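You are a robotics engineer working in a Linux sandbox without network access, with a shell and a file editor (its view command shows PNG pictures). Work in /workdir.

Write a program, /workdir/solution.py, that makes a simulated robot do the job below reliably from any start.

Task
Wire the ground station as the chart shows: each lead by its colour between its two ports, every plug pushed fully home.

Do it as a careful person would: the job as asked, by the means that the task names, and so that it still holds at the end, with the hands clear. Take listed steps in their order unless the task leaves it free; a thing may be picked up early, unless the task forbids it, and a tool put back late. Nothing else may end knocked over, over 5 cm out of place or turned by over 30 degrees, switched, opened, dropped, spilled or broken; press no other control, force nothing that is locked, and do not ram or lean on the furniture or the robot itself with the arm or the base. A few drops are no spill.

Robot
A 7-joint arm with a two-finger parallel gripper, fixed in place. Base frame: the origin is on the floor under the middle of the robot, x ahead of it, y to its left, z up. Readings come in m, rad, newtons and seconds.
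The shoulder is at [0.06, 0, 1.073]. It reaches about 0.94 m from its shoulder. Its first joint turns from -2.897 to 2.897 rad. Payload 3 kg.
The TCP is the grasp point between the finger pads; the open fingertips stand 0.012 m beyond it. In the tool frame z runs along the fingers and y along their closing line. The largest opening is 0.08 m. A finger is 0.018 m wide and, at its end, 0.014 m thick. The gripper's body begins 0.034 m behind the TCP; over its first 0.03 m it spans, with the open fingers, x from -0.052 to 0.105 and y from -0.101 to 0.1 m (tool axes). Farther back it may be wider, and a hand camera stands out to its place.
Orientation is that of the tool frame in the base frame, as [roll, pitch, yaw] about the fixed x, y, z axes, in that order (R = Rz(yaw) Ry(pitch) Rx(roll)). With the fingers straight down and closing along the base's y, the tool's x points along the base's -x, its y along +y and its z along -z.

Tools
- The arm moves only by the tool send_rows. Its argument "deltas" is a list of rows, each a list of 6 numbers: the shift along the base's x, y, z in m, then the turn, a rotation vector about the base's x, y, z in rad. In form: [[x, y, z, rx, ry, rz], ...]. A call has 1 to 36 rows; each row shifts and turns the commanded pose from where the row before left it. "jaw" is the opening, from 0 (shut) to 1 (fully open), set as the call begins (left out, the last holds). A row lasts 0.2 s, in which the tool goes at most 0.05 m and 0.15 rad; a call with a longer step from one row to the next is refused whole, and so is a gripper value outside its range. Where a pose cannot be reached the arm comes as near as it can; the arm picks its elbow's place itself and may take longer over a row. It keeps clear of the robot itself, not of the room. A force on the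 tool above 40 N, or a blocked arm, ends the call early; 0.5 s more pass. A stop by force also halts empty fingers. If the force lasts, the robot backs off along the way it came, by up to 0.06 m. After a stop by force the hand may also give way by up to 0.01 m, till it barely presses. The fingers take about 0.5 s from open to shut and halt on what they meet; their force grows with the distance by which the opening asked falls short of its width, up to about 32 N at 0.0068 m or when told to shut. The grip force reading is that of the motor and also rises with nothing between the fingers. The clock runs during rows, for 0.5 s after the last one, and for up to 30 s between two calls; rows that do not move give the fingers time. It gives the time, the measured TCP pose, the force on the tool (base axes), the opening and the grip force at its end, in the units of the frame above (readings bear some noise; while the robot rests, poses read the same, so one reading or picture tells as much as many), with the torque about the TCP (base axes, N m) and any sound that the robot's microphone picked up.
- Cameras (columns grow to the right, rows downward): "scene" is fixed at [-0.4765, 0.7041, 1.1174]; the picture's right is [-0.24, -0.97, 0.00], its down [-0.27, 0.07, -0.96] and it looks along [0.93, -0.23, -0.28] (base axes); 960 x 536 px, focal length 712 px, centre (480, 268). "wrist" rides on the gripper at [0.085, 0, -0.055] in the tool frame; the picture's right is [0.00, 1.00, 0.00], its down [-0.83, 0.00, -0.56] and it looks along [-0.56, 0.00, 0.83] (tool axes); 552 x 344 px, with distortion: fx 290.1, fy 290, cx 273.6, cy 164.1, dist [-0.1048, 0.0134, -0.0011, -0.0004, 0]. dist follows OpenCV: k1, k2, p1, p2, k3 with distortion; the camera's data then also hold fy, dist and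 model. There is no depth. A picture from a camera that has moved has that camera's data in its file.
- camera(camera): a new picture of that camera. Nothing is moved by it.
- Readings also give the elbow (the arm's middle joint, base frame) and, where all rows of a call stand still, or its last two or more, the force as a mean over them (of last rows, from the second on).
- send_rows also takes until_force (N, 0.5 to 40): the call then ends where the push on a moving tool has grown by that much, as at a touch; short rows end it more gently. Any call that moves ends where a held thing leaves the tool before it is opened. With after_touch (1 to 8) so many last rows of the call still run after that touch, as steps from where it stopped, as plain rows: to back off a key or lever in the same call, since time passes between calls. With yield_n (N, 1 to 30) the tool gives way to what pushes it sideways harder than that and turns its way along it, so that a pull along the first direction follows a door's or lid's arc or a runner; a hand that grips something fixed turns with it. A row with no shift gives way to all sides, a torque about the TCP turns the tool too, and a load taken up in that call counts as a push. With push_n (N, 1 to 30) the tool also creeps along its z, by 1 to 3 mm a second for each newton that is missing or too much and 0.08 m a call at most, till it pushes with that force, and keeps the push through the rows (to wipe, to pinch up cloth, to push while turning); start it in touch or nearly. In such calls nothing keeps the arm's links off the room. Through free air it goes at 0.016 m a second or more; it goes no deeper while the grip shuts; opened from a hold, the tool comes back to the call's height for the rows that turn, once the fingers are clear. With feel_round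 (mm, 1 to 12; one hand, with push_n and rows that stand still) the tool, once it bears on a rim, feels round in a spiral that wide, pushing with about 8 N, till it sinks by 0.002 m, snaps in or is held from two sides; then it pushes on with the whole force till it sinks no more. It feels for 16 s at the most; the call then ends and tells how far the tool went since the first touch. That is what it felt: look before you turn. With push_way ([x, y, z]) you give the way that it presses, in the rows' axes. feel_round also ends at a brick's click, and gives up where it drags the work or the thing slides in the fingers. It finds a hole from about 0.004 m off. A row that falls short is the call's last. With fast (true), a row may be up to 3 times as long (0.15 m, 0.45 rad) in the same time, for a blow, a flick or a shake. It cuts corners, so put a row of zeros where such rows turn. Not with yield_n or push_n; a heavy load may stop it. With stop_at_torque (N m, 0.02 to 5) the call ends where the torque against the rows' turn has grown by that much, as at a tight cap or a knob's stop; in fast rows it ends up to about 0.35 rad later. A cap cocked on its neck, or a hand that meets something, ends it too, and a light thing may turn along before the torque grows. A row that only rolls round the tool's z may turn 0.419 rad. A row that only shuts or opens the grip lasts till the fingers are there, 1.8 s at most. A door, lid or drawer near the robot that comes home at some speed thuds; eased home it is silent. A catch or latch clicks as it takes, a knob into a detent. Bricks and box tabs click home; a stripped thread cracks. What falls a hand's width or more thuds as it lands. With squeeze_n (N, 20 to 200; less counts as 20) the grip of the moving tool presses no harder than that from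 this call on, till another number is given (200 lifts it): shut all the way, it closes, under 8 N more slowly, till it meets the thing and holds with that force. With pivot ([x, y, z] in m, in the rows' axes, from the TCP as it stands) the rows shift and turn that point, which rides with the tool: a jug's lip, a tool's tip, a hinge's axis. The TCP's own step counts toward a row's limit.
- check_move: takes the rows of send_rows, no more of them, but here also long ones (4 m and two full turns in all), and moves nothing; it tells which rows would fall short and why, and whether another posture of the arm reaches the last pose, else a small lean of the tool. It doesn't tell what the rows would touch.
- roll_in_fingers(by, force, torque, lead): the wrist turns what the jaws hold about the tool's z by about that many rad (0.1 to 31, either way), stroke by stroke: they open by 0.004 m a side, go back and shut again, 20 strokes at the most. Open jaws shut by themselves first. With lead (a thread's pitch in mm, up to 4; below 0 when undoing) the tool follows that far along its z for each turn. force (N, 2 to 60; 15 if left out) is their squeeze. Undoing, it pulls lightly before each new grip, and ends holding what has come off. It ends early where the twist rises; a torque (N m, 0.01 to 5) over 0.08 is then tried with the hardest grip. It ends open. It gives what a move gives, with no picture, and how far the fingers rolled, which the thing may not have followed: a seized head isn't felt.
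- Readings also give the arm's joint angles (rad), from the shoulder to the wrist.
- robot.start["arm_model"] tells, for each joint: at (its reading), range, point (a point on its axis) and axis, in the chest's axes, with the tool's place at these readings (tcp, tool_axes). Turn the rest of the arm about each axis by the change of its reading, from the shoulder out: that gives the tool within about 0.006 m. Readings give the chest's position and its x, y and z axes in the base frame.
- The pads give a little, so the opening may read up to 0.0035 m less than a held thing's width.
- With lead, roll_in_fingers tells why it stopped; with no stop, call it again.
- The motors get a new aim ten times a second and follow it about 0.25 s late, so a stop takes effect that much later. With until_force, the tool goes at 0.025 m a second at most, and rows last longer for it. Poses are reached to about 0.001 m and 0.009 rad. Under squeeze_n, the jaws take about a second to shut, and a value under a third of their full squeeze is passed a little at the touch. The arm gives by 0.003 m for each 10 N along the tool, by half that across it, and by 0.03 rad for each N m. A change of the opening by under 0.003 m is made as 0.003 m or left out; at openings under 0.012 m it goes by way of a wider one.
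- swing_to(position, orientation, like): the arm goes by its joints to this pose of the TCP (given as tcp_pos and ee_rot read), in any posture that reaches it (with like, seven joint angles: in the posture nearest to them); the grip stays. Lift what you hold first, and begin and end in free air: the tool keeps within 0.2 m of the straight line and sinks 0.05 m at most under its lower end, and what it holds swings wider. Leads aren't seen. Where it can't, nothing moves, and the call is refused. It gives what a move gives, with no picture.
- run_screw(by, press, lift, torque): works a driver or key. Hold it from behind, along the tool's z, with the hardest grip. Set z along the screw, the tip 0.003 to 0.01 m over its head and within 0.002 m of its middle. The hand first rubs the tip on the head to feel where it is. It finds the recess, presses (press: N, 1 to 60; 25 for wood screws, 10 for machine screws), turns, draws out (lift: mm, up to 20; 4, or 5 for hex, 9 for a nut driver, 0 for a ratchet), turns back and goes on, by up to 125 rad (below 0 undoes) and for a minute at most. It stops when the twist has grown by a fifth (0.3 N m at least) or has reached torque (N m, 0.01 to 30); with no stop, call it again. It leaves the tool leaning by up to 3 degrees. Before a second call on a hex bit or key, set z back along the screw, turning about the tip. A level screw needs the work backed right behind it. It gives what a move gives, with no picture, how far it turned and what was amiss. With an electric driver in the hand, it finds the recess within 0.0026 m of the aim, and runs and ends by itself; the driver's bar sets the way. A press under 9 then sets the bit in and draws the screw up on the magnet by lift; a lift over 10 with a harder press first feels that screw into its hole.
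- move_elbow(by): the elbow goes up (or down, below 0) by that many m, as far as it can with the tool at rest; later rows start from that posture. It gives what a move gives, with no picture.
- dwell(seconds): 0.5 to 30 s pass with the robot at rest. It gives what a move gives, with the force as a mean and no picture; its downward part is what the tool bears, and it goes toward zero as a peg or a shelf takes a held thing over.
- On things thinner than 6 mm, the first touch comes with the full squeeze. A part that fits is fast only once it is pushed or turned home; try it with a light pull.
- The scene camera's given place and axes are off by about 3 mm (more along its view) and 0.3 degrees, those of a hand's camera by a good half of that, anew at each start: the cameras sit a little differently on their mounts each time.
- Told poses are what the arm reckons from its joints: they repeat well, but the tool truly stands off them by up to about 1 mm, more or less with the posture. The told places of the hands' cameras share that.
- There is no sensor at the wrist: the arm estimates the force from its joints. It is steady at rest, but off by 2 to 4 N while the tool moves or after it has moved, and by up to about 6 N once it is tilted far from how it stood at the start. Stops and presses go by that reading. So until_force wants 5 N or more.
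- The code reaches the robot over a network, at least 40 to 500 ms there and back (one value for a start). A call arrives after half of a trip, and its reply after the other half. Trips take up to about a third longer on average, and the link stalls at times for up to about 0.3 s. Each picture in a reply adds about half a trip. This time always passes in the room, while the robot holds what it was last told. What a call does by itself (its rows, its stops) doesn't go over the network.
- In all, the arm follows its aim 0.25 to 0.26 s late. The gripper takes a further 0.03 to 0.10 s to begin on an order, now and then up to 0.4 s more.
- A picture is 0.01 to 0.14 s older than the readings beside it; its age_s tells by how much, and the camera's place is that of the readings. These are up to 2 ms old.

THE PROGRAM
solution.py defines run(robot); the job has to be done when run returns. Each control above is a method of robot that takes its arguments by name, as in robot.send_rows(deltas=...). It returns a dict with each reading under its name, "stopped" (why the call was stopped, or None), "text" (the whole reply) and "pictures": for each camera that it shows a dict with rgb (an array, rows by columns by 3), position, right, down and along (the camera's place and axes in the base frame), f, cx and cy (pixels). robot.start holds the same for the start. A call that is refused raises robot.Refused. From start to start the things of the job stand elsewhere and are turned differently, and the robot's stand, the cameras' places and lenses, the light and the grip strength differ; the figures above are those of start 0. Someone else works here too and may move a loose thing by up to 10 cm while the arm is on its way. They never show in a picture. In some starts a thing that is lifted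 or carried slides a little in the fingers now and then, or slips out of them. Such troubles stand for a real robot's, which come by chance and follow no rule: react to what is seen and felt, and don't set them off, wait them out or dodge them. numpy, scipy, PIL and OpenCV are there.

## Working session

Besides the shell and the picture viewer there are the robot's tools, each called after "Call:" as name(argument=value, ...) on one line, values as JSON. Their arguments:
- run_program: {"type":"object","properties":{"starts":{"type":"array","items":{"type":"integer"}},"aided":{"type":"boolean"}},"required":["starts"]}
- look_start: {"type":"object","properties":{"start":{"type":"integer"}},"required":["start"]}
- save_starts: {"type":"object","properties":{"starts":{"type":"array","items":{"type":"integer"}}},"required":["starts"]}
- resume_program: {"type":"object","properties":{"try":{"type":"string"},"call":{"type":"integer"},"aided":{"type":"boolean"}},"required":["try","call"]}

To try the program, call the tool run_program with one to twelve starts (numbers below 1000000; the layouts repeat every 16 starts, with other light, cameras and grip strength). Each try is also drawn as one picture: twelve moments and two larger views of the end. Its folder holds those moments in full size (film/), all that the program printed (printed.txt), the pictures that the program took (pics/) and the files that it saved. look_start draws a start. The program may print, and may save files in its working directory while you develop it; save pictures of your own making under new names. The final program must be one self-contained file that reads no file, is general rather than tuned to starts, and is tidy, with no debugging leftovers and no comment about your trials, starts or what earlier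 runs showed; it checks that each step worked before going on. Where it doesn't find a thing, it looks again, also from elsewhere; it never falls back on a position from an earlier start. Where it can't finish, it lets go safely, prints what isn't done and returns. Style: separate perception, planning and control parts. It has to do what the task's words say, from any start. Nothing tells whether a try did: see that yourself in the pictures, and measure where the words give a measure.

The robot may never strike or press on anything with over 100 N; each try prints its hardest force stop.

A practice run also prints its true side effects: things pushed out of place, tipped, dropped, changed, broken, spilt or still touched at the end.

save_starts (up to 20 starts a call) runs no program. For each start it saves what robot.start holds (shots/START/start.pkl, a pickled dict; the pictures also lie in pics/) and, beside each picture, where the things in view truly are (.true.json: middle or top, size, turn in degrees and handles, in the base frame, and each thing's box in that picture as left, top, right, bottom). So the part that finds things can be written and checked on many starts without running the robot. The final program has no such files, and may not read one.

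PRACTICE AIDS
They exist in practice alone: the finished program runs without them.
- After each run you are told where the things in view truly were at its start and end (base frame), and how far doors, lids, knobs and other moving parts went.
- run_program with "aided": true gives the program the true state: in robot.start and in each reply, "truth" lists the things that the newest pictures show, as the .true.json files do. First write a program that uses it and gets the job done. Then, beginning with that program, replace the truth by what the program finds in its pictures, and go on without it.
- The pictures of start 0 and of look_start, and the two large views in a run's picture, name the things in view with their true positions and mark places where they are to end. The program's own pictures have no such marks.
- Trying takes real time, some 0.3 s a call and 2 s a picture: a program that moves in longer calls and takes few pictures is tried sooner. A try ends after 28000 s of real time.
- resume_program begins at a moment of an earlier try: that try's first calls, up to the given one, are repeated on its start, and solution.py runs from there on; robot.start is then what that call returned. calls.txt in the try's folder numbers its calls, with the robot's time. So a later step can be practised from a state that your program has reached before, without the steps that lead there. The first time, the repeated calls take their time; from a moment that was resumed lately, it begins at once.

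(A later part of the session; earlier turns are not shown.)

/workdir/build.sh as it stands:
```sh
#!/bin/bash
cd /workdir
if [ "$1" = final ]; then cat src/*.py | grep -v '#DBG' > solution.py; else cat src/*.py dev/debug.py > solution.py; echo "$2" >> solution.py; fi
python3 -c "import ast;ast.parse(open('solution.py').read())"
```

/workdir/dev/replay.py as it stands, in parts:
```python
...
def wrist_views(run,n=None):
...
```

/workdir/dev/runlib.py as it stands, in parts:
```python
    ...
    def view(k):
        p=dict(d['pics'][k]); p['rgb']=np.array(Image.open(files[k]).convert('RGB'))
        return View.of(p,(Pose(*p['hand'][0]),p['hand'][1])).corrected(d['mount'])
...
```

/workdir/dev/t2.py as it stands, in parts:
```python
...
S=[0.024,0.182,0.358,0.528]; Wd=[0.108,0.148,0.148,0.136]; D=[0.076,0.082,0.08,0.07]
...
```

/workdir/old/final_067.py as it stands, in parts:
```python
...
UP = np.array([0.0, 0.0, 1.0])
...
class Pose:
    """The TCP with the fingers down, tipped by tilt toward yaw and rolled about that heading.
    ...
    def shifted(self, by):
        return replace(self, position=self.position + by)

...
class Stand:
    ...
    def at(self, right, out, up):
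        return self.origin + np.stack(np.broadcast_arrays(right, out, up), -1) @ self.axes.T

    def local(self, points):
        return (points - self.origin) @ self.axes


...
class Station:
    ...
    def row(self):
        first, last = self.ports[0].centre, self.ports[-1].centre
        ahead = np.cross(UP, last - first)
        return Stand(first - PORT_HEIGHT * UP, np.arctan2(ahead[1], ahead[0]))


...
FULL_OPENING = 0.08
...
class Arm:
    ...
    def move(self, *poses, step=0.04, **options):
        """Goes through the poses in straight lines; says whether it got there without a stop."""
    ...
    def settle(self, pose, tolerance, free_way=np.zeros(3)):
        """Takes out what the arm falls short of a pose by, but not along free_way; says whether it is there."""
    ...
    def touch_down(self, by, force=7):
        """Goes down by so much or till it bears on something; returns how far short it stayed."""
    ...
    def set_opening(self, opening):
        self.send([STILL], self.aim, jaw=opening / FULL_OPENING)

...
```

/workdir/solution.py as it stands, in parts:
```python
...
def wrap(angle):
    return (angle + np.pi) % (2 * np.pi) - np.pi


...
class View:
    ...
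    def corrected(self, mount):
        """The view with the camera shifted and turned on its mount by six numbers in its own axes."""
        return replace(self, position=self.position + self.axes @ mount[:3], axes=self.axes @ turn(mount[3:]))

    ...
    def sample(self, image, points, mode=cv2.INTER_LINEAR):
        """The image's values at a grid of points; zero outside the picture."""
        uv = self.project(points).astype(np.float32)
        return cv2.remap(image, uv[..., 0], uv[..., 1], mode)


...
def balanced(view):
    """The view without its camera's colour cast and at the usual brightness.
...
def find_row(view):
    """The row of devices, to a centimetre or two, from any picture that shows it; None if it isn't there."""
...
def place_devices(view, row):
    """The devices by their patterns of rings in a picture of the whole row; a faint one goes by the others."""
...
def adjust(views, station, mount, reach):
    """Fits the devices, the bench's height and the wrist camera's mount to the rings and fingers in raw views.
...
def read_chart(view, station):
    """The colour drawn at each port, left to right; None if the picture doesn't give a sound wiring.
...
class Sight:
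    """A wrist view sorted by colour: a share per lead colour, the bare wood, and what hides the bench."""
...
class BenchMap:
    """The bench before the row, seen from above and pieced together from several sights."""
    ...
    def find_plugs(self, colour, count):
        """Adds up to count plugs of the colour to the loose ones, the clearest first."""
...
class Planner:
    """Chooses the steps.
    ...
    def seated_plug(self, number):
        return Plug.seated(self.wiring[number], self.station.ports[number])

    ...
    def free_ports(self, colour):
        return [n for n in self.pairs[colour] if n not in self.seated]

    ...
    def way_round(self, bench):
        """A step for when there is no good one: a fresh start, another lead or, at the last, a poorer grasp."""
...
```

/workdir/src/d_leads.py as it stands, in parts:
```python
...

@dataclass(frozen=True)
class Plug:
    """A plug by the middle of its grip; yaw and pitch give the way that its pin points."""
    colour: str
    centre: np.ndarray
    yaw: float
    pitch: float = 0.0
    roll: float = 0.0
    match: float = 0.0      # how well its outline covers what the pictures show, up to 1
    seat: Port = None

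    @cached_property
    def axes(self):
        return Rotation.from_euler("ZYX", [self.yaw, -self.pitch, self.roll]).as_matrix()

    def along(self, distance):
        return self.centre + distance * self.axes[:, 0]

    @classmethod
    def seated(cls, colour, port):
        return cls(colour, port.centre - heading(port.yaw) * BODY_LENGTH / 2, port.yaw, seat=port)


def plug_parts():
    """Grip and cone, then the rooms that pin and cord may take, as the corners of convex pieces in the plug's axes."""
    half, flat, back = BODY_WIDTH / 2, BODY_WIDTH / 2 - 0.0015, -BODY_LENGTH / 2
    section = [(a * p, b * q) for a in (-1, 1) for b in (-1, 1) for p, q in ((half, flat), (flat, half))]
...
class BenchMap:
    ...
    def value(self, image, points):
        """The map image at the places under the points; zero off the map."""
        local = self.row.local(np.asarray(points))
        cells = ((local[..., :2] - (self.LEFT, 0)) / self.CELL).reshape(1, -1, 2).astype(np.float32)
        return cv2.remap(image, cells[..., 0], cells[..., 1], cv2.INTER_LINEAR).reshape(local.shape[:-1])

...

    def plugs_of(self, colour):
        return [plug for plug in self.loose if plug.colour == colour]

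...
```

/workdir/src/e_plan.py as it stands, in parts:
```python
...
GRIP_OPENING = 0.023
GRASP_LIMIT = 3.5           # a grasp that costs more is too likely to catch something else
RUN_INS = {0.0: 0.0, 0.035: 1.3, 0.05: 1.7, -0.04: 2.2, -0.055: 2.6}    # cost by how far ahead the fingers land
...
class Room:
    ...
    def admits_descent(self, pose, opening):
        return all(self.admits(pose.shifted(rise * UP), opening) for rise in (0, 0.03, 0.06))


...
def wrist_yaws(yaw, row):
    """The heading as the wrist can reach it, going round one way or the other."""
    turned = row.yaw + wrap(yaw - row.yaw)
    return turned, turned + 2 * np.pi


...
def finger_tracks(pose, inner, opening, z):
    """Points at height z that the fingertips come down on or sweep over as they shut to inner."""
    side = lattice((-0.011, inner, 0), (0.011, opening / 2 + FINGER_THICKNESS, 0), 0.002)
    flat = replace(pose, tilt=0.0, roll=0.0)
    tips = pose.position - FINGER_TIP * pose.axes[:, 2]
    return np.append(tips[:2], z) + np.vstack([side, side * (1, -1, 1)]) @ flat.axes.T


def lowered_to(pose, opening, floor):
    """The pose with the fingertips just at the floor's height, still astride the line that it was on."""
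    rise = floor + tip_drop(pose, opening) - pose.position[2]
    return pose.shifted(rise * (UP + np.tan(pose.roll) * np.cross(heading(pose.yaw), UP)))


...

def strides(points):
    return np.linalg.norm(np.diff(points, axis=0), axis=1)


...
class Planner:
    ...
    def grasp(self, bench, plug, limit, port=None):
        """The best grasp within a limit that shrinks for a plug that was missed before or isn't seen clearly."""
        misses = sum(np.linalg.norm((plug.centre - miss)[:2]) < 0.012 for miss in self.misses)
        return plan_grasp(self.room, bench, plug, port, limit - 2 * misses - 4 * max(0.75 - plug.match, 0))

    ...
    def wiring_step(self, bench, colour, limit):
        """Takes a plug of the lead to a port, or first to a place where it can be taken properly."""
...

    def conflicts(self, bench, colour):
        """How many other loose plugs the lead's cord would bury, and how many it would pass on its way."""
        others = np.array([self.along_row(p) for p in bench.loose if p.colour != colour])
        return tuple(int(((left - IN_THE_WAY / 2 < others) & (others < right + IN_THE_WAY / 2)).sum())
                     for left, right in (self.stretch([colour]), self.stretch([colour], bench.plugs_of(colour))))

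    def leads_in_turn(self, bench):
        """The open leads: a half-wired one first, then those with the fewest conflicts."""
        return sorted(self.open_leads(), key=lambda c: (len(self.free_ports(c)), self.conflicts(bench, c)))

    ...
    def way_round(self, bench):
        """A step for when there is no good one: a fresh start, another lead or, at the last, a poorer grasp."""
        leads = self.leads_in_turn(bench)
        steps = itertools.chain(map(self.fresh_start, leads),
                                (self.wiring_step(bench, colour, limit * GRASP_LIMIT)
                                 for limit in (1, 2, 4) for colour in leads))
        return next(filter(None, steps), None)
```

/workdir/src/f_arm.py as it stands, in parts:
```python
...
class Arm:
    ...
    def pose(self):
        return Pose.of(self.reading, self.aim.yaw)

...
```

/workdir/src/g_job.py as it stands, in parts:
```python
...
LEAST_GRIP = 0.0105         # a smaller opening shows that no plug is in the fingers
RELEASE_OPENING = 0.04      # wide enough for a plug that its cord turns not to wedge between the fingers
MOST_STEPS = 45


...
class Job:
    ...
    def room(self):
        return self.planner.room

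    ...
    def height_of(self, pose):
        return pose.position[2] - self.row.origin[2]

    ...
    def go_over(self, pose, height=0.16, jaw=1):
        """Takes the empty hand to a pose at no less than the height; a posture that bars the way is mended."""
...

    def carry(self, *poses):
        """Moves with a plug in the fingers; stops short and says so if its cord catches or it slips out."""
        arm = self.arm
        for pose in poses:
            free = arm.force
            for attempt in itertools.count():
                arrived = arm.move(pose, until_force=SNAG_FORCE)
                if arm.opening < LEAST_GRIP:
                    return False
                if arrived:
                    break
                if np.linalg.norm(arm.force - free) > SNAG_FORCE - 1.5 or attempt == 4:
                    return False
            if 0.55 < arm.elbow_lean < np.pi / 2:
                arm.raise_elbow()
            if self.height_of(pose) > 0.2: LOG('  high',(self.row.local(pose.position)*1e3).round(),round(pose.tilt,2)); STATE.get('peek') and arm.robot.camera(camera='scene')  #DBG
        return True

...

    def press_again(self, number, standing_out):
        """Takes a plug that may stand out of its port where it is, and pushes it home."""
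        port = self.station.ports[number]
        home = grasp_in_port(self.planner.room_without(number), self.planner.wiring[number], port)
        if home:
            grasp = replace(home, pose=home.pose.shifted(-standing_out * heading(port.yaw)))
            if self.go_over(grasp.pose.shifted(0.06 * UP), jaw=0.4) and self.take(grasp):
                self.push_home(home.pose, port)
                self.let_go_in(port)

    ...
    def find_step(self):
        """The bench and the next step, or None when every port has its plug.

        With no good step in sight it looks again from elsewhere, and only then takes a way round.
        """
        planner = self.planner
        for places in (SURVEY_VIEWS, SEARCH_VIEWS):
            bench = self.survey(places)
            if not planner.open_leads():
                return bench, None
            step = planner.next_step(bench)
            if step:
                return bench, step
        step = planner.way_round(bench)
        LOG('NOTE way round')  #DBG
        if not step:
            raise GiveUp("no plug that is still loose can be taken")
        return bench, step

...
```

View /tmp/m.png

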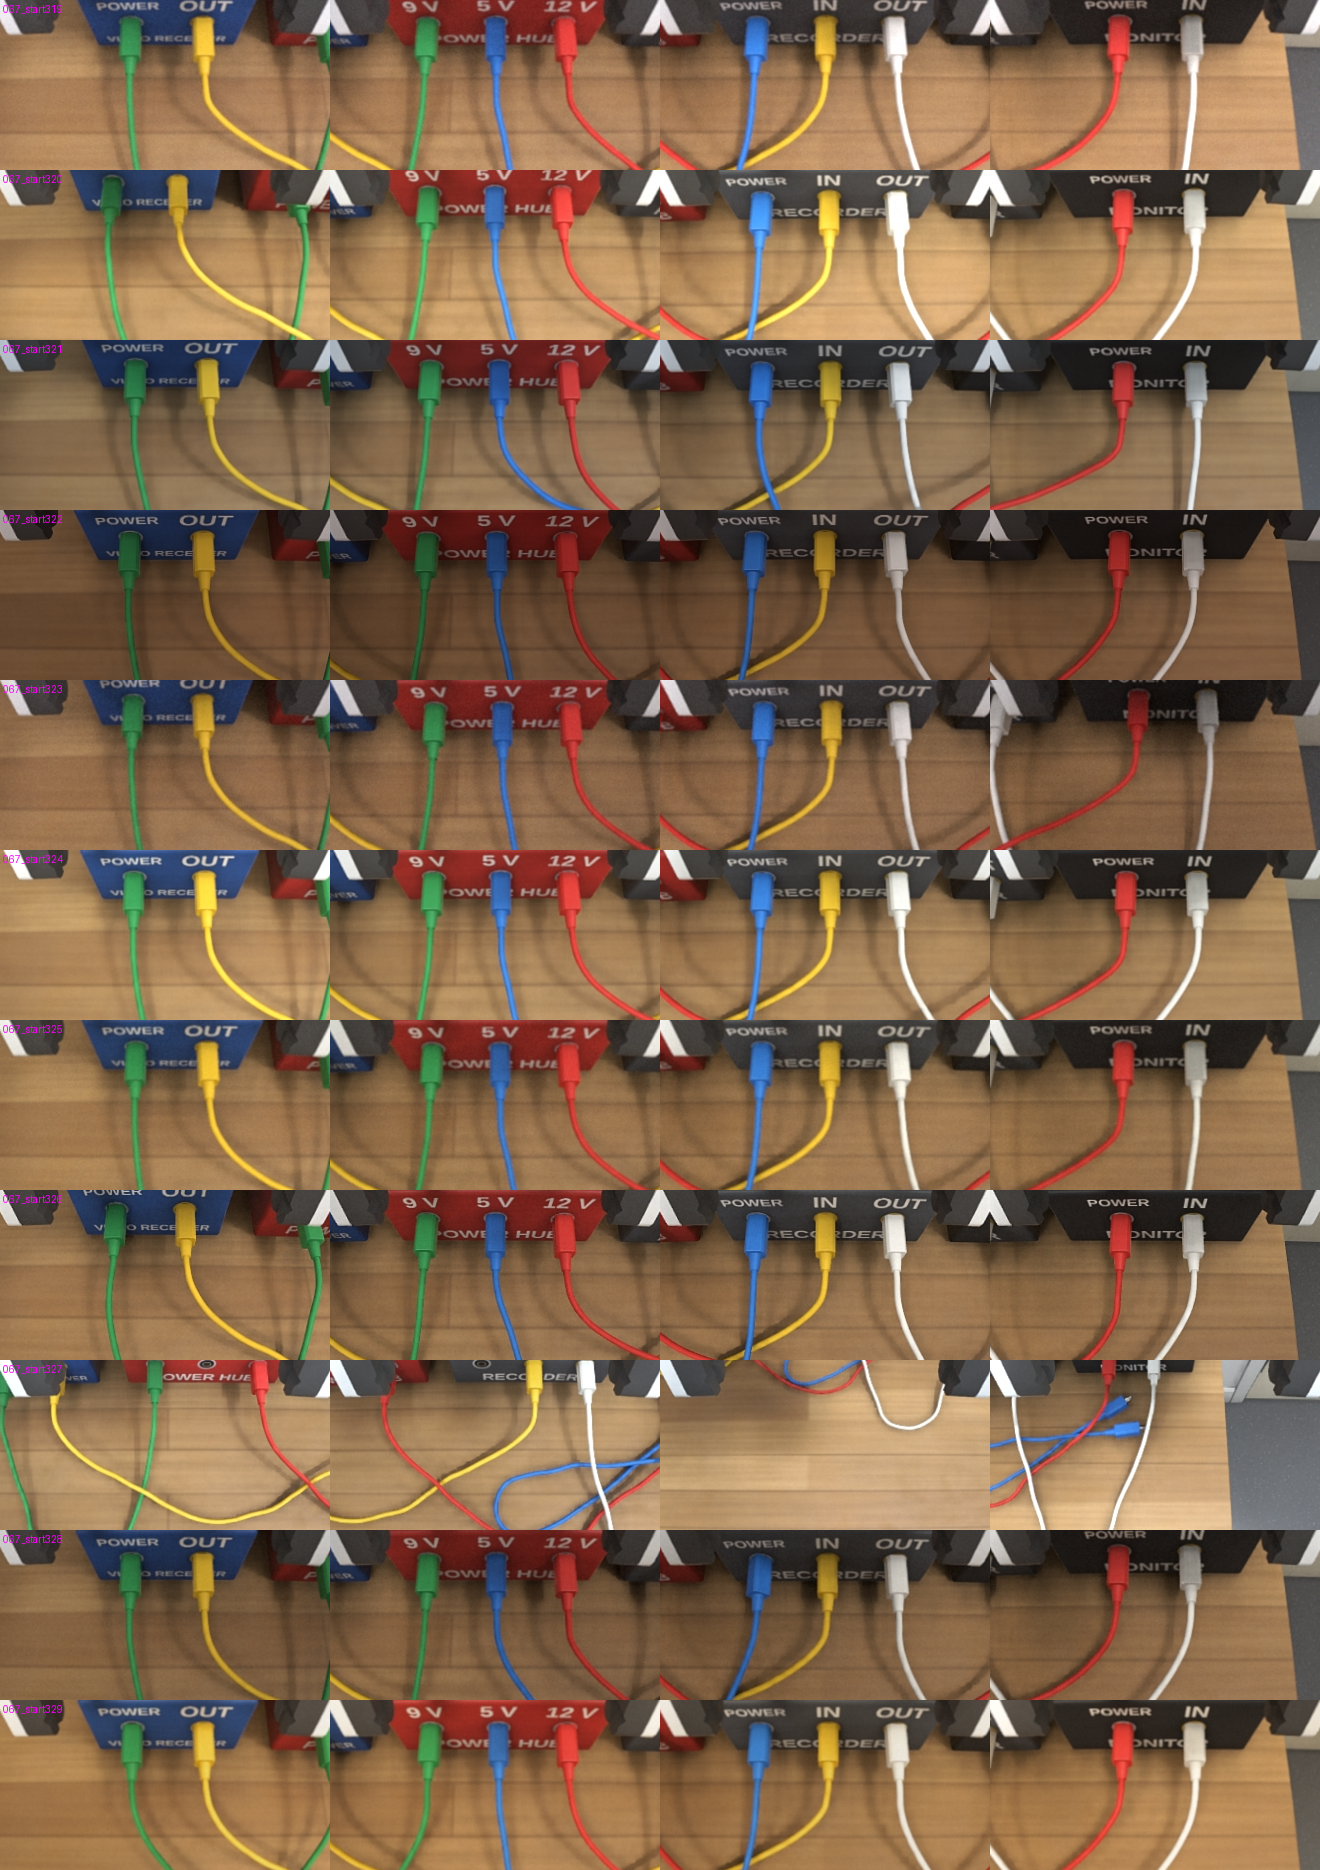

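View /workdir/runs/067_start327/film.png

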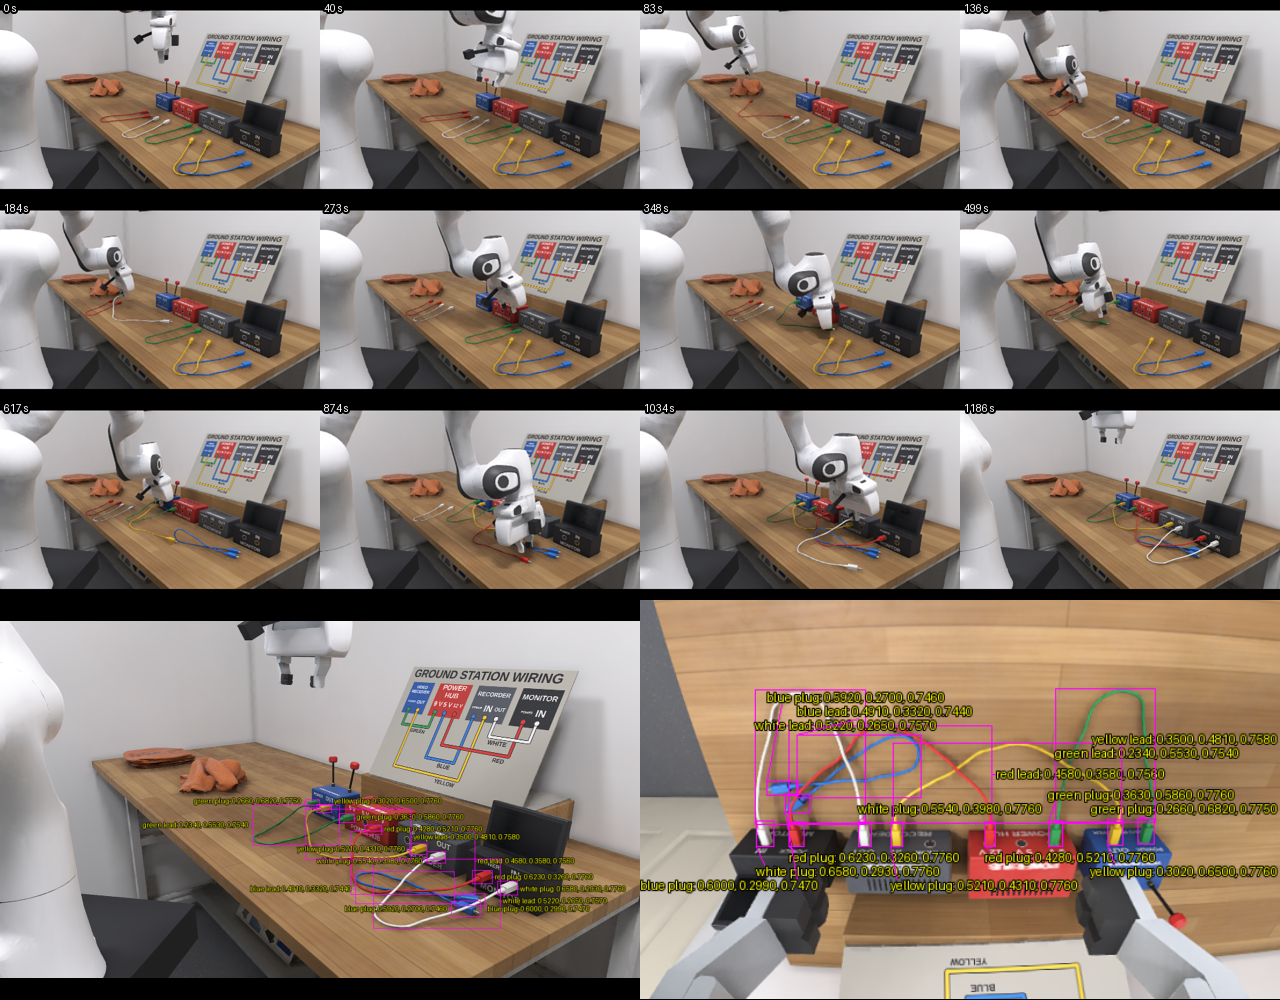

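```bash
cd /workdir && python3 - <<'EOF'
p='src/d_leads.py'; s=open(p).read()
old="    def plugs_of(self, colour):\n"
new='''    def cord_points(self, colour):
        """Points along the middle of the colour's lead, and the heading in which it runs at each."""
        share = cv2.GaussianBlur(self.shares[colour], (0, 0), 1)
        outward, rightward = np.gradient(share)
        slopes = cv2.GaussianBlur(np.dstack([2 * rightward * outward, rightward ** 2 - outward ** 2]), (0, 0), 3)
        j, i = np.nonzero((share > 0.5) & (share > 0.9 * cv2.dilate(share, np.ones((3, 3)))))
        points = self.row.at(self.LEFT + i * self.CELL, j * self.CELL, 0.003)
        return points, self.row.yaw - np.arctan2(*slopes[j, i].T) / 2

'''+old
assert s.count(old)==1
open(p,'w').write(s.replace(old,new))

p='src/e_plan.py'; s=open(p).read()
old="def strides(points):\n"
new='''@dataclass(frozen=True)
class Tug:
    """Pinch the colour's cord at one pose and draw it to another, so that its plugs trail out into the open."""
    colour: str
    pinch: Pose
    goal: Pose


def plan_tug(room, bench, plug):
    """The tug on a plug's cord where that lies clear, as near the plug as the hand can get; None if it can't."""
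    row, (points, yaws) = room.row, bench.cord_points(plug.colour)
    leads = np.max(list(bench.shares.values()), 0)
    distances = np.linalg.norm(points - plug.centre, axis=1)
    for k in distances.argsort():
        for yaw in (*wrist_yaws(yaws[k], row), *wrist_yaws(yaws[k] + np.pi, row)):
            pinch = lowered_to(Pose(points[k], yaw, 0.0), GRIP_OPENING, room.station.bench_z + 0.001)
            if bench.value(leads, finger_tracks(pinch, 0.007, GRIP_OPENING, points[k, 2])).max() > 0.5:
                break
            by = max(min(0.14 + distances[k], 0.28) - row.local(points[k])[1], 0.05)
            goal = pinch.shifted(-by * row.ahead)
            if room.admits_descent(pinch, GRIP_OPENING) and room.admits_descent(goal, RELEASE_OPENING):
                return Tug(plug.colour, pinch, goal)
    return None


'''+old
assert s.count(old)==1
s=s.replace(old,new)
old="GRASP_LIMIT = 3.5 "
s=s.replace(old,"RELEASE_OPENING = 0.04      # wide enough for a plug that its cord turns not to wedge between the fingers\n"+old)
old="    def conflicts(self, bench, colour):\n"
new='''    def tug(self, bench, colour):
        """Draws a lead into the open by its cord, if there is no grasp at all on its loose plugs."""
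        plugs = bench.plugs_of(colour)
        if not plugs or self.tries[colour] >= 4 or any(self.grasp(bench, p, 4 * GRASP_LIMIT) for p in plugs):
            return None
        return plan_tug(self.room, bench, plugs[0])

'''+old
s=s.replace(old,new)
old=s[s.index('        """A step for when there is no good one'):s.index("                                (self.wiring_step(bench, colour, limit * GRASP_LIMIT)")]
new='''        """A step for when there is no good one: a fresh start, a tug, another lead or, at the last, a poorer grasp."""
        leads = self.leads_in_turn(bench)
        steps = itertools.chain(map(self.fresh_start, leads), (self.tug(bench, colour) for colour in leads),
'''
s=s.replace(old,new)
open(p,'w').write(s)

p='src/g_job.py'; s=open(p).read()
s=s.replace("RELEASE_OPENING = 0.04      # wide enough for a plug that its cord turns not to wedge between the fingers\n","LEAST_PINCH = 0.0005        # and a smaller one than this that no cord is\n")
s=s.replace("    def carry(self, *poses):\n","    def carry(self, *poses, least_opening=LEAST_GRIP):\n")
s=s.replace("""                if arm.opening < LEAST_GRIP:
                    return False
""","""                if arm.opening < least_opening:
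                    return False
""")
old="    def press_again(self, number, standing_out):\n"
new='''    def draw_clear(self, tug):
        """Does a tug. Whatever comes of it, the hand is empty afterward."""
        arm, above = self.arm, tug.pinch.shifted(0.035 * UP)
        self.planner.tries[tug.colour] += 1
        if not (self.go_over(tug.pinch.shifted(0.06 * UP), jaw=GRIP_OPENING / FULL_OPENING)
                and arm.move(above, step=0.012) and arm.settle(above, 0.001) and arm.touch_down(0.035) < 0.003):
            return
        arm.set_opening(0)
        LOG('NOTE tug',arm.opening)  #DBG
        if LEAST_PINCH < arm.opening < LEAST_GRIP:
            self.carry(arm.aim.shifted(0.02 * UP), tug.goal.shifted(0.02 * UP), least_opening=LEAST_PINCH)
            arm.touch_down(self.height_of(arm.aim) - self.height_of(tug.goal) - 0.001)
        arm.set_opening(GRIP_OPENING)

'''+old
s=s.replace(old,new)
old='''            if step:
                LOG(' choices\''''
new='''            if isinstance(step, Tug):
                self.draw_clear(step)
                continue
            if step:
                LOG(' choices\''''
assert s.count(old)==1
s=s.replace(old,new)
open(p,'w').write(s)
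p='src/e_plan.py'; s=open(p).read()
s=s.replace("RELEASE_OPENING = 0.04      # wide enough for a plug that its cord turns not to wedge between the fingers\n","").replace("room.admits_descent(goal, RELEASE_OPENING)","room.admits_descent(goal, GRIP_OPENING)")
open(p,'w').write(s)
p='src/g_job.py'; s=open(p).read()
s=s.replace("MOST_STEPS = 45\n","RELEASE_OPENING = 0.04      # wide enough for a plug that its cord turns not to wedge between the fingers\nMOST_STEPS = 45\n")
open(p,'w').write(s)
EOF
cat src/*.py | grep -v '#DBG' > /tmp/cand.py; diff old/final_067.py /tmp/cand.py | head -120; awk 'length>120' /tmp/cand.py; cat dev/replay.py; ls runs/067_start327/pics | grep wrist.png | tr '\n' ' '
```

```text
768a769,777
>     def cord_points(self, colour):
>         """Points along the middle of the colour's lead, and the heading in which it runs at each."""
>         share = cv2.GaussianBlur(self.shares[colour], (0, 0), 1)
>         outward, rightward = np.gradient(share)
>         slopes = cv2.GaussianBlur(np.dstack([2 * rightward * outward, rightward ** 2 - outward ** 2]), (0, 0), 3)
>         j, i = np.nonzero((share > 0.5) & (share > 0.9 * cv2.dilate(share, np.ones((3, 3)))))
>         points = self.row.at(self.LEFT + i * self.CELL, j * self.CELL, 0.003)
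>         return points, self.row.yaw - np.arctan2(*slopes[j, i].T) / 2
> 
1046a1056,1080
> @dataclass(frozen=True)
> class Tug:
>     """Pinch the colour's cord at one pose and draw it to another, so that its plugs trail out into the open."""
>     colour: str
>     pinch: Pose
>     goal: Pose
> 
> 
> def plan_tug(room, bench, plug):
>     """The tug on a plug's cord where that lies clear, as near the plug as the hand can get; None if it can't."""
>     row, (points, yaws) = room.row, bench.cord_points(plug.colour)
>     leads = np.max(list(bench.shares.values()), 0)
>     distances = np.linalg.norm(points - plug.centre, axis=1)
>     for k in distances.argsort():
>         for yaw in (*wrist_yaws(yaws[k], row), *wrist_yaws(yaws[k] + np.pi, row)):
>             pinch = lowered_to(Pose(points[k], yaw, 0.0), GRIP_OPENING, room.station.bench_z + 0.001)
>             if bench.value(leads, finger_tracks(pinch, 0.007, GRIP_OPENING, points[k, 2])).max() > 0.5:
>                 break
>             by = max(min(0.14 + distances[k], 0.28) - row.local(points[k])[1], 0.05)
>             goal = pinch.shifted(-by * row.ahead)
>             if room.admits_descent(pinch, GRIP_OPENING) and room.admits_descent(goal, GRIP_OPENING):
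>                 return Tug(plug.colour, pinch, goal)
>     return None
> 
> 
1226a1261,1267
>     def tug(self, bench, colour):
>         """Draws a lead into the open by its cord, if there is no grasp at all on its loose plugs."""
>         plugs = bench.plugs_of(colour)
>         if not plugs or self.tries[colour] >= 4 or any(self.grasp(bench, p, 4 * GRASP_LIMIT) for p in plugs):
>             return None
>         return plan_tug(self.room, bench, plugs[0])
> 
1248c1289
<         """A step for when there is no good one: a fresh start, another lead or, at the last, a poorer grasp."""
---
>         """A step for when there is no good one: a fresh start, a tug, another lead or, at the last, a poorer grasp."""
1250c1291
<         steps = itertools.chain(map(self.fresh_start, leads),
---
>         steps = itertools.chain(map(self.fresh_start, leads), (self.tug(bench, colour) for colour in leads),
1404a1446
> LEAST_PINCH = 0.0005        # and a smaller one than this that no cord is
1563c1605
<     def carry(self, *poses):
---
>     def carry(self, *poses, least_opening=LEAST_GRIP):
1570c1612
<                 if arm.opening < LEAST_GRIP:
---
>                 if arm.opening < least_opening:
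1705a1748,1760
>     def draw_clear(self, tug):
>         """Does a tug. Whatever comes of it, the hand is empty afterward."""
>         arm, above = self.arm, tug.pinch.shifted(0.035 * UP)
>         self.planner.tries[tug.colour] += 1
>         if not (self.go_over(tug.pinch.shifted(0.06 * UP), jaw=GRIP_OPENING / FULL_OPENING)
>                 and arm.move(above, step=0.012) and arm.settle(above, 0.001) and arm.touch_down(0.035) < 0.003):
>             return
>         arm.set_opening(0)
>         if LEAST_PINCH < arm.opening < LEAST_GRIP:
>             self.carry(arm.aim.shifted(0.02 * UP), tug.goal.shifted(0.02 * UP), least_opening=LEAST_PINCH)
>             arm.touch_down(self.height_of(arm.aim) - self.height_of(tug.goal) - 0.001)
>         arm.set_opening(GRIP_OPENING)
> 
1739a1795,1797
>             if isinstance(step, Tug):
>                 self.draw_clear(step)
>                 continue
import sys,glob,json,numpy as np,cv2
sys.path.insert(0,'/workdir'); sys.dont_write_bytecode=True
import solution as S
from scipy.spatial.transform import Rotation
np.set_printoptions(precision=4,suppress=True,linewidth=160)
def wrist_views(run,n=None):
    out=[]
    for f in sorted(glob.glob(run+'/pics/*_wrist.json'),key=lambda s:int(s.split('/')[-1].split('_')[0]))[1:n]:
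        j=json.load(open(f)); rgb=cv2.imread(f[:-4]+'png')[...,::-1]
        v=S.View.of(dict(j,rgb=rgb))
        a=np.arctan2(0.56,0.83); a=ANG
        tool=v.axes@np.array([[0,1,0],[-np.cos(a),0,-np.sin(a)],[-np.sin(a),0,np.cos(a)]])
        tcp=v.position-tool@np.array([0.085,0,-0.055])
        pose=S.Pose.of(dict(ee_rot=Rotation.from_matrix(tool).as_euler('xyz'),tcp_pos=tcp),0.4)
        v.hand=(pose,0.0799); out.append(v)
    return out
def scene(run):
    f=run+'/pics/000_scene.json'
    return S.View.of(dict(json.load(open(f)),rgb=cv2.imread(f[:-4]+'png')[...,::-1]))
j=json.load(open('/workdir/start0/pics/000_wrist.json')); ANG=np.arctan2(abs(j['along'][0]),abs(j['along'][2]))
if __name__=='__main__':
    run=sys.argv[1]; V=wrist_views(run,28)
    print(ANG,S.find_row(scene(run)))
    for k in (0,9,18):
        views=V[k:k+9]; row=S.find_row(views[0]); print('row',row)
        st=S.place_devices(views[0],row); print([(s.origin,round(s.yaw,3)) for s in st.stands])
        mount=np.zeros(6)
        for reach in (0.012,0.003):
            print([sorted(S.sight_rings(v.corrected(mount),st,reach)) for v in views])
            st,mount,counts=S.adjust(views,st,mount,reach); print(mount,counts,[(s.origin,round(s.yaw,3)) for s in st.stands])
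000_wrist.png 002_wrist.png 005_wrist.png 007_wrist.png 009_wrist.png 012_wrist.png 014_wrist.png 016_wrist.png 019_wrist.png 021_wrist.png 025_wrist.png 028_wrist.png 030_wrist.png 033_wrist.png 035_wrist.png 038_wrist.png 055_wrist.png 057_wrist.png 060_wrist.png 062_wrist.png 065_wrist.png 086_wrist.png 088_wrist.png 090_wrist.png 093_wrist.png 095_wrist.png 111_wrist.png 113_wrist.png 115_wrist.png 117_wrist.png 120_wrist.png 139_wrist.png 141_wrist.png 143_wrist.png 145_wrist.png 148_wrist.png 178_wrist.png 181_wrist.png 183_wrist.png 185_wrist.png 187_wrist.png 197_wrist.png 199_wrist.png 201_wrist.png 203_wrist.png 206_wrist.png 208_wrist.png 210_wrist.png 212_wrist.png 214_wrist.png 216_wrist.png 218_wrist.png 253_wrist.png 255_wrist.png 257_wrist.png 259_wrist.png 261_wrist.png 288_wrist.png 290_wrist.png 292_wrist.png 294_wrist.png 296_wrist.png 331_wrist.png 333_wrist.png 335_wrist.png 337_wrist.png 340_wrist.png 368_wrist.png 370_wrist.png 372_wrist.png 374_wrist.png 376_wrist.png 378_wrist.png 380_wrist.png 382_wrist.png 384_wrist.png 387_wrist.png 389_wrist.png 391_wrist.png 423_wrist.png 425_wrist.png 427_wrist.png 429_wrist.png 431_wrist.png 457_wrist.png 459_wrist.png 461_wrist.png 464_wrist.png 466_wrist.png 468_wrist.png 470_wrist.png 472_wrist.png 474_wrist.png 476_wrist.png 478_wrist.png 480_wrist.png 513_wrist.png 515_wrist.png 517_wrist.png 519_wrist.png 521_wrist.png 548_wrist.png 550_wrist.png 552_wrist.png 554_wrist.png 556_wrist.png 558_wrist.png 560_wrist.png 562_wrist.png 564_wrist.png 567_wrist.png 569_wrist.png 
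```

```bash
cd /workdir && mkdir -p /tmp/c && cp /tmp/cand.py /tmp/c/solution.py && sed "s#sys.path.insert(0,'/workdir')#sys.path.insert(0,'/tmp/c')#" dev/replay.py > /tmp/c/replay.py && cat > /tmp/c/t.py <<'EOF'
import sys,glob,time; sys.path.insert(0,'/tmp/c')
from replay import *
run='/workdir/runs/067_start327'
names=[int(f.split('/')[-1].split('_')[0]) for f in sorted(glob.glob(run+'/pics/*_wrist.json'),key=lambda s:int(s.split('/')[-1].split('_')[0]))[1:]]
V=dict(zip(names,[S.balanced(v) for v in wrist_views(run)]))
views=[V[n] for n in names[:9]]
st=S.place_devices(views[0],S.find_row(views[0])); mount=np.zeros(6)
for reach in (0.012,0.008,0.003): st,mount,c=S.adjust(views,st,mount,reach)
wiring=S.read_chart(V[names[9]].corrected(mount),st); print(c,wiring)
ims=[]
for pics,done in (([376,378,380,382,384,387,389],('green','yellow')),([556,558,560,562,564,567,569],('green','yellow','red','white'))):
    P=S.Planner(st,wiring); P.seated={n for n,c in enumerate(wiring) if c in done}
    B=S.BenchMap([S.Sight(V[n].corrected(mount),st,[P.seated_plug(k) for k in P.seated]) for n in pics],st)
    for c in S.COLOURS: B.find_plugs(c,len(P.free_ports(c)))
    print([(p.colour,(st.row.local(p.centre)*1e3).round(),round(np.degrees(S.wrap(p.yaw-st.row.yaw))),round(p.match,2)) for p in B.loose])
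    t=time.time(); T=P.way_round(B); print(type(T).__name__,time.time()-t)
    right,out=np.meshgrid(np.arange(0.1,0.7,0.001),np.arange(-0.03,0.36,0.001)); Q=B.row.at(right,out,0.003)
    im=np.zeros(Q.shape,np.uint8); near=np.full(right.shape,9.)
    for s in B.sights:
        d=np.linalg.norm(Q-s.view.position,axis=2); use=(s.view.sample((1-s.fingers).astype(np.float32),Q)>0.99)&(d<near)
        im[use]=s.view.sample(s.view.rgb,Q)[use].clip(0,255); near[use]=d[use]
    px=lambda p:tuple(int(v) for v in (st.row.local(p)[:2]-(0.1,-0.03))*1e3)
    if isinstance(T,S.Tug):
        print((st.row.local(T.pinch.position)*1e3).round(),np.degrees(T.pinch.yaw-st.row.yaw),(st.row.local(T.goal.position)*1e3).round(),T.goal.position)
        for p in S.finger_tracks(T.pinch,0.0115,S.GRIP_OPENING,0.743): cv2.circle(im,px(p),1,(255,0,255),-1)
        cv2.arrowedLine(im,px(T.pinch.position),px(T.goal.position),(0,0,0),1)
    ims.append(im)
cv2.imwrite('/tmp/t.png',np.hstack(ims)[...,::-1])
EOF
python3 /tmp/c/t.py
```

```text
[5, 5, 4, 6, 4, 4, 6, 5, 5, 4] ['green', 'yellow', 'green', 'blue', 'red', 'blue', 'yellow', 'white', 'red', 'white']
[('red', array([-229.,  157.,    7.]), 30, np.float64(0.95)), ('red', array([-175.,  137.,    7.]), 23, np.float64(0.95)), ('blue', array([512.,  57.,   6.]), -61, np.float64(0.91)), ('blue', array([526.,  84.,   6.]), -70, np.float64(0.9)), ('white', array([-126.,  144.,    7.]), 30, np.float64(0.93)), ('white', array([-62., 126.,   7.]), 20, np.float64(0.88))]
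Step 9.743165254592896
[('blue', array([507.,  48.,   7.]), -57, np.float64(0.91)), ('blue', array([523.,  75.,   6.]), -82, np.float64(0.91))]
Tug 9.620948314666748
[330. 108.  13.] -35.045591348308704 [330. 280.  13.] [0.3125 0.2605 0.7542]
```

View /tmp/t.png

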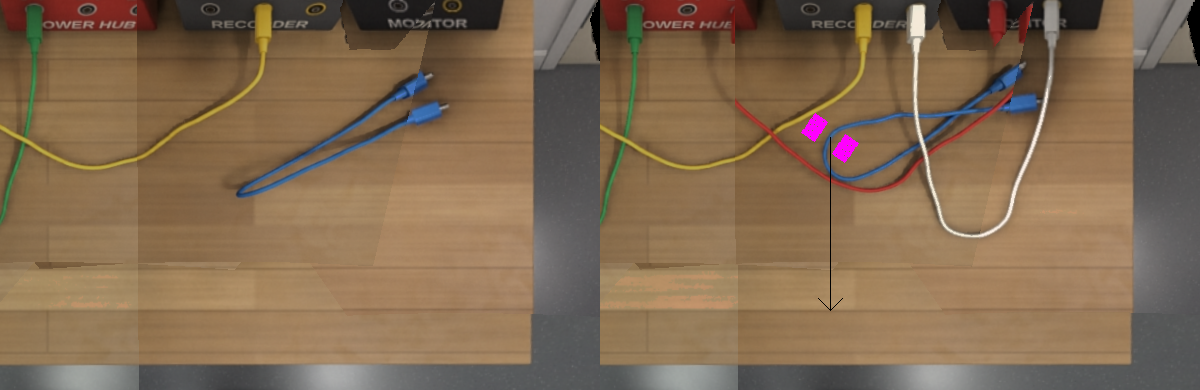

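```bash
cd /tmp/c && python3 - <<'EOF'
s=open('t.py').read()
s=s.replace("    t=time.time(); T=P.way_round(B)","""    for p in B.plugs_of('blue'):
        g=P.grasp(B,p,14); print('grasp',g and (round(g.cost,1),np.round([g.pose.yaw-p.yaw,g.pose.tilt,g.pose.roll,g.run_in],2)),'tug',S.plan_tug(P.room,B,p))
    t=time.time(); T=S.plan_tug(P.room,B,B.plugs_of('blue')[0])""")
open('t2.py','w').write(s)
EOF
python3 t2.py
```

```text
[5, 5, 4, 6, 4, 4, 6, 5, 5, 4] ['green', 'yellow', 'green', 'blue', 'red', 'blue', 'yellow', 'white', 'red', 'white']
[('red', array([-229.,  157.,    7.]), 30, np.float64(0.95)), ('red', array([-175.,  137.,    7.]), 23, np.float64(0.95)), ('blue', array([512.,  57.,   6.]), -61, np.float64(0.91)), ('blue', array([526.,  84.,   6.]), -70, np.float64(0.9)), ('white', array([-126.,  144.,    7.]), 30, np.float64(0.93)), ('white', array([-62., 126.,   7.]), 20, np.float64(0.88))]
grasp (np.float64(9.3), array([-2.84, -0.35, -0.12,  0.04])) tug None
grasp (np.float64(4.3), array([-6.13,  0.2 ,  0.12, -0.04])) tug None
NoneType 0.05450558662414551
[('blue', array([507.,  48.,   7.]), -57, np.float64(0.91)), ('blue', array([523.,  75.,   6.]), -82, np.float64(0.91))]
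grasp None tug Tug(colour='blue', pinch=Pose(position=array([0.4342, 0.382 , 0.7542]), yaw=np.float64(0.17286536506855177), tilt=0.0, roll=0.0), goal=Pose(position=array([0.3125, 0.2605, 0.7542]), yaw=np.float64(0.17286536506855177), tilt=0.0, roll=0.0))
grasp None tug Tug(colour='blue', pinch=Pose(position=array([0.4342, 0.382 , 0.7542]), yaw=np.float64(0.17286536506855177), tilt=0.0, roll=0.0), goal=Pose(position=array([0.3125, 0.2605, 0.7542]), yaw=np.float64(0.17286536506855177), tilt=0.0, roll=0.0))
Tug 0.13016510009765625
[330. 108.  13.] -35.045591348308704 [330. 280.  13.] [0.3125 0.2605 0.7542]
```

```bash
cd /workdir && python3 - <<'EOF'
p='src/e_plan.py'; s=open(p).read()
old=s[s.index('        """A step for when there is no good one'):]
new='''        """A step for when there is no good one.

        In this order: a fresh start, another lead that buries no plug, a poorer grasp, a tug, and whatever is left.
        """
        leads = self.leads_in_turn(bench)
        steps = itertools.chain(
            map(self.fresh_start, leads),
            (self.wiring_step(bench, colour, GRASP_LIMIT) for colour in leads if not self.conflicts(bench, colour)[0]),
            (self.wiring_step(bench, colour, 2 * GRASP_LIMIT) for colour in leads[:1] if self.tries[colour] < 4),
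            (self.tug(bench, colour) for colour in leads),
            (self.wiring_step(bench, colour, limit * GRASP_LIMIT) for limit in (1, 2, 4) for colour in leads))
        return next(filter(None, steps), None)
'''
open(p,'w').write(s.replace(old,new))
EOF
cat src/*.py | grep -v '#DBG' > /tmp/c/solution.py; awk 'length>120' /tmp/c/solution.py
sed -i "s/print(type(T).__name__,time.time()-t)/print(type(T).__name__,time.time()-t, isinstance(T,S.Step) and (T.plug.colour,T.port,T.grasp.cost))/" /tmp/c/t.py; python3 /tmp/c/t.py | grep -v "^\[("
./build.sh dev "
def _wire(self):
    bench=self.survey(SURVEY_VIEWS)
    for colour in ('blue','red'):
        plugs=bench.plugs_of(colour)
        tug=plugs and plan_tug(self.room,bench,plugs[0])
        print(colour,[SHOW(self.station,p) for p in plugs],tug and ((self.row.local(tug.pinch.position)*1e3).round(),(self.row.local(tug.goal.position)*1e3).round()))
        if tug: self.draw_clear(tug)
    bench=self.survey(SURVEY_VIEWS)
    print([p.colour+SHOW(self.station,p) for p in bench.loose if p.colour in ('blue','red')],[l for l in LINES if 'NOTE' in l])
Job.wire=_wire"
```

```text
[5, 5, 4, 6, 4, 4, 6, 5, 5, 4] ['green', 'yellow', 'green', 'blue', 'red', 'blue', 'yellow', 'white', 'red', 'white']
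Step 10.047255992889404 ('blue', 3, np.float64(4.274732472747564))
Tug 22.11737561225891 False
[330. 108.  13.] -35.045591348308704 [330. 280.  13.] [0.3125 0.2605 0.7542]
```

Call:
run_program(starts=[327,328], aided=true)

```text
start 327: the program ran to its end; ended at 101 s after 57 calls; force stops 0; side effects: none; picture: runs/068_start327/film.png
truly, at the start (base frame, m): red lead middle [0.13, 0.524, 0.743]; red plug middle [0.224, 0.604, 0.746], turned -64.0 degrees; red plug middle [0.25, 0.55, 0.746], turned -64.0 degrees; white lead middle [0.259, 0.413, 0.743]; white plug middle [0.295, 0.533, 0.746], turned -31.0 degrees; white plug middle [0.346, 0.503, 0.746], turned -31.0 degrees; green lead middle [0.367, 0.372, 0.743]; green plug middle [0.437, 0.474, 0.746], turned -49.0 degrees; green plug middle [0.476, 0.429, 0.746], turned -49.0 degrees; yellow lead middle [0.462, 0.219, 0.744]; yellow plug middle [0.459, 0.343, 0.746], turned -12.0 degrees; yellow plug middle [0.517, 0.333, 0.746], turned -14.0 degrees; blue lead middle [0.514, 0.189, 0.744]; blue plug middle [0.613, 0.277, 0.746], turned -57.0 degrees; blue plug middle [0.624, 0.213, 0.746], turned -57.0 degrees; wiring chart middle [0.613, 0.698, 0.963], turned -43.0 degrees
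truly, at the end (base frame, m): red lead middle [0.109, 0.52, 0.743]; red plug middle [0.224, 0.604, 0.746], turned -64.0 degrees; red plug middle [0.216, 0.514, 0.746], turned -64.0 degrees; white lead middle [0.259, 0.413, 0.743]; white plug middle [0.295, 0.533, 0.746], turned -31.0 degrees; white plug middle [0.346, 0.503, 0.746], turned -31.0 degrees; green lead middle [0.367, 0.372, 0.743]; green plug middle [0.437, 0.474, 0.746], turned -49.0 degrees; green plug middle [0.476, 0.429, 0.746], turned -49.0 degrees; yellow lead middle [0.461, 0.219, 0.744]; yellow plug middle [0.459, 0.343, 0.746], turned -12.0 degrees; yellow plug middle [0.517, 0.332, 0.746], turned -17.0 degrees; blue lead middle [0.482, 0.14, 0.744]; blue plug middle [0.553, 0.216, 0.746], turned -60.0 degrees; blue plug middle [0.602, 0.203, 0.746], turned -56.0 degrees
blue ['(532,54 y-11 m92)', '(585,92 y-13 m90)'] (array([526.,  80.,  13.]), array([526., 167.,  13.]))
red ['(82,119 y-19 m94)', '(25,99 y-19 m94)'] (array([ 72., 144.,  13.]), array([ 72., 194.,  13.]))
['red(83,168 y-19 m94)', 'red(25,99 y-19 m93)', 'blue(576,115 y-12 m93)', 'blue(533,140 y-16 m93)'] ['NOTE tug 0.0059', 'NOTE tug 0.0058']
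All five leads are wired as the chart shows.
seated 0 t 101.0 surveys 2

start 328: the program ran to its end; ended at 102 s after 58 calls; force stops 0; side effects: none; picture: runs/068_start328/film.png
truly, at the start (base frame, m): red lead middle [0.433, 0.198, 0.743]; red plug middle [0.556, 0.188, 0.746], turned -109.0 degrees; red plug middle [0.537, 0.131, 0.746], turned -109.0 degrees; white lead middle [0.513, 0.036, 0.743]; white plug middle [0.631, 0.079, 0.746], turned -84.0 degrees; white plug middle [0.637, 0.019, 0.746], turned -84.0 degrees; green lead middle [0.442, -0.086, 0.743]; green plug middle [0.564, -0.069, 0.746], turned -97.0 degrees; green plug middle [0.557, -0.129, 0.746], turned -97.0 degrees; yellow lead middle [0.426, -0.251, 0.744]; yellow plug middle [0.543, -0.203, 0.746], turned -83.0 degrees; yellow plug middle [0.549, -0.255, 0.746], turned -78.0 degrees; blue lead middle [0.43, -0.307, 0.744]; blue plug middle [0.553, -0.332, 0.746], turned -114.0 degrees; blue plug middle [0.523, -0.383, 0.746], turned -117.0 degrees; wiring chart middle [0.924, -0.03, 0.963], turned -91.0 degrees
truly, at the end (base frame, m): red lead middle [0.411, 0.191, 0.743]; red plug middle [0.509, 0.187, 0.746], turned -119.0 degrees; red plug middle [0.537, 0.131, 0.746], turned -109.0 degrees; white lead middle [0.513, 0.036, 0.743]; white plug middle [0.631, 0.079, 0.746], turned -84.0 degrees; white plug middle [0.637, 0.019, 0.746], turned -84.0 degrees; green lead middle [0.442, -0.086, 0.743]; green plug middle [0.564, -0.069, 0.746], turned -97.0 degrees; green plug middle [0.557, -0.129, 0.746], turned -97.0 degrees; yellow lead middle [0.426, -0.25, 0.744]; yellow plug middle [0.543, -0.203, 0.746], turned -83.0 degrees; yellow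 plug middle [0.549, -0.255, 0.746], turned -77.0 degrees; blue lead middle [0.413, -0.296, 0.744]; blue plug middle [0.553, -0.332, 0.746], turned -114.0 degrees; blue plug middle [0.473, -0.383, 0.746], turned -117.0 degrees
blue ['(577,161 y-28 m91)', '(527,131 y-24 m90)'] (array([566., 182.,  13.]), array([566., 232.,  13.]))
red ['(6,128 y-19 m94)', '(63,147 y-19 m94)'] (array([ -2., 154.,  13.]), array([ -2., 204.,  13.]))
['red(7,175 y-29 m94)', 'red(63,147 y-19 m93)', 'blue(577,211 y-27 m94)', 'blue(527,131 y-24 m91)'] ['NOTE tug 0.0062', 'NOTE elbow [-0.3  0.6 -0.4]', 'NOTE tug 0.0055']
All five leads are wired as the chart shows.
seated 0 t 101.8 surveys 2
```

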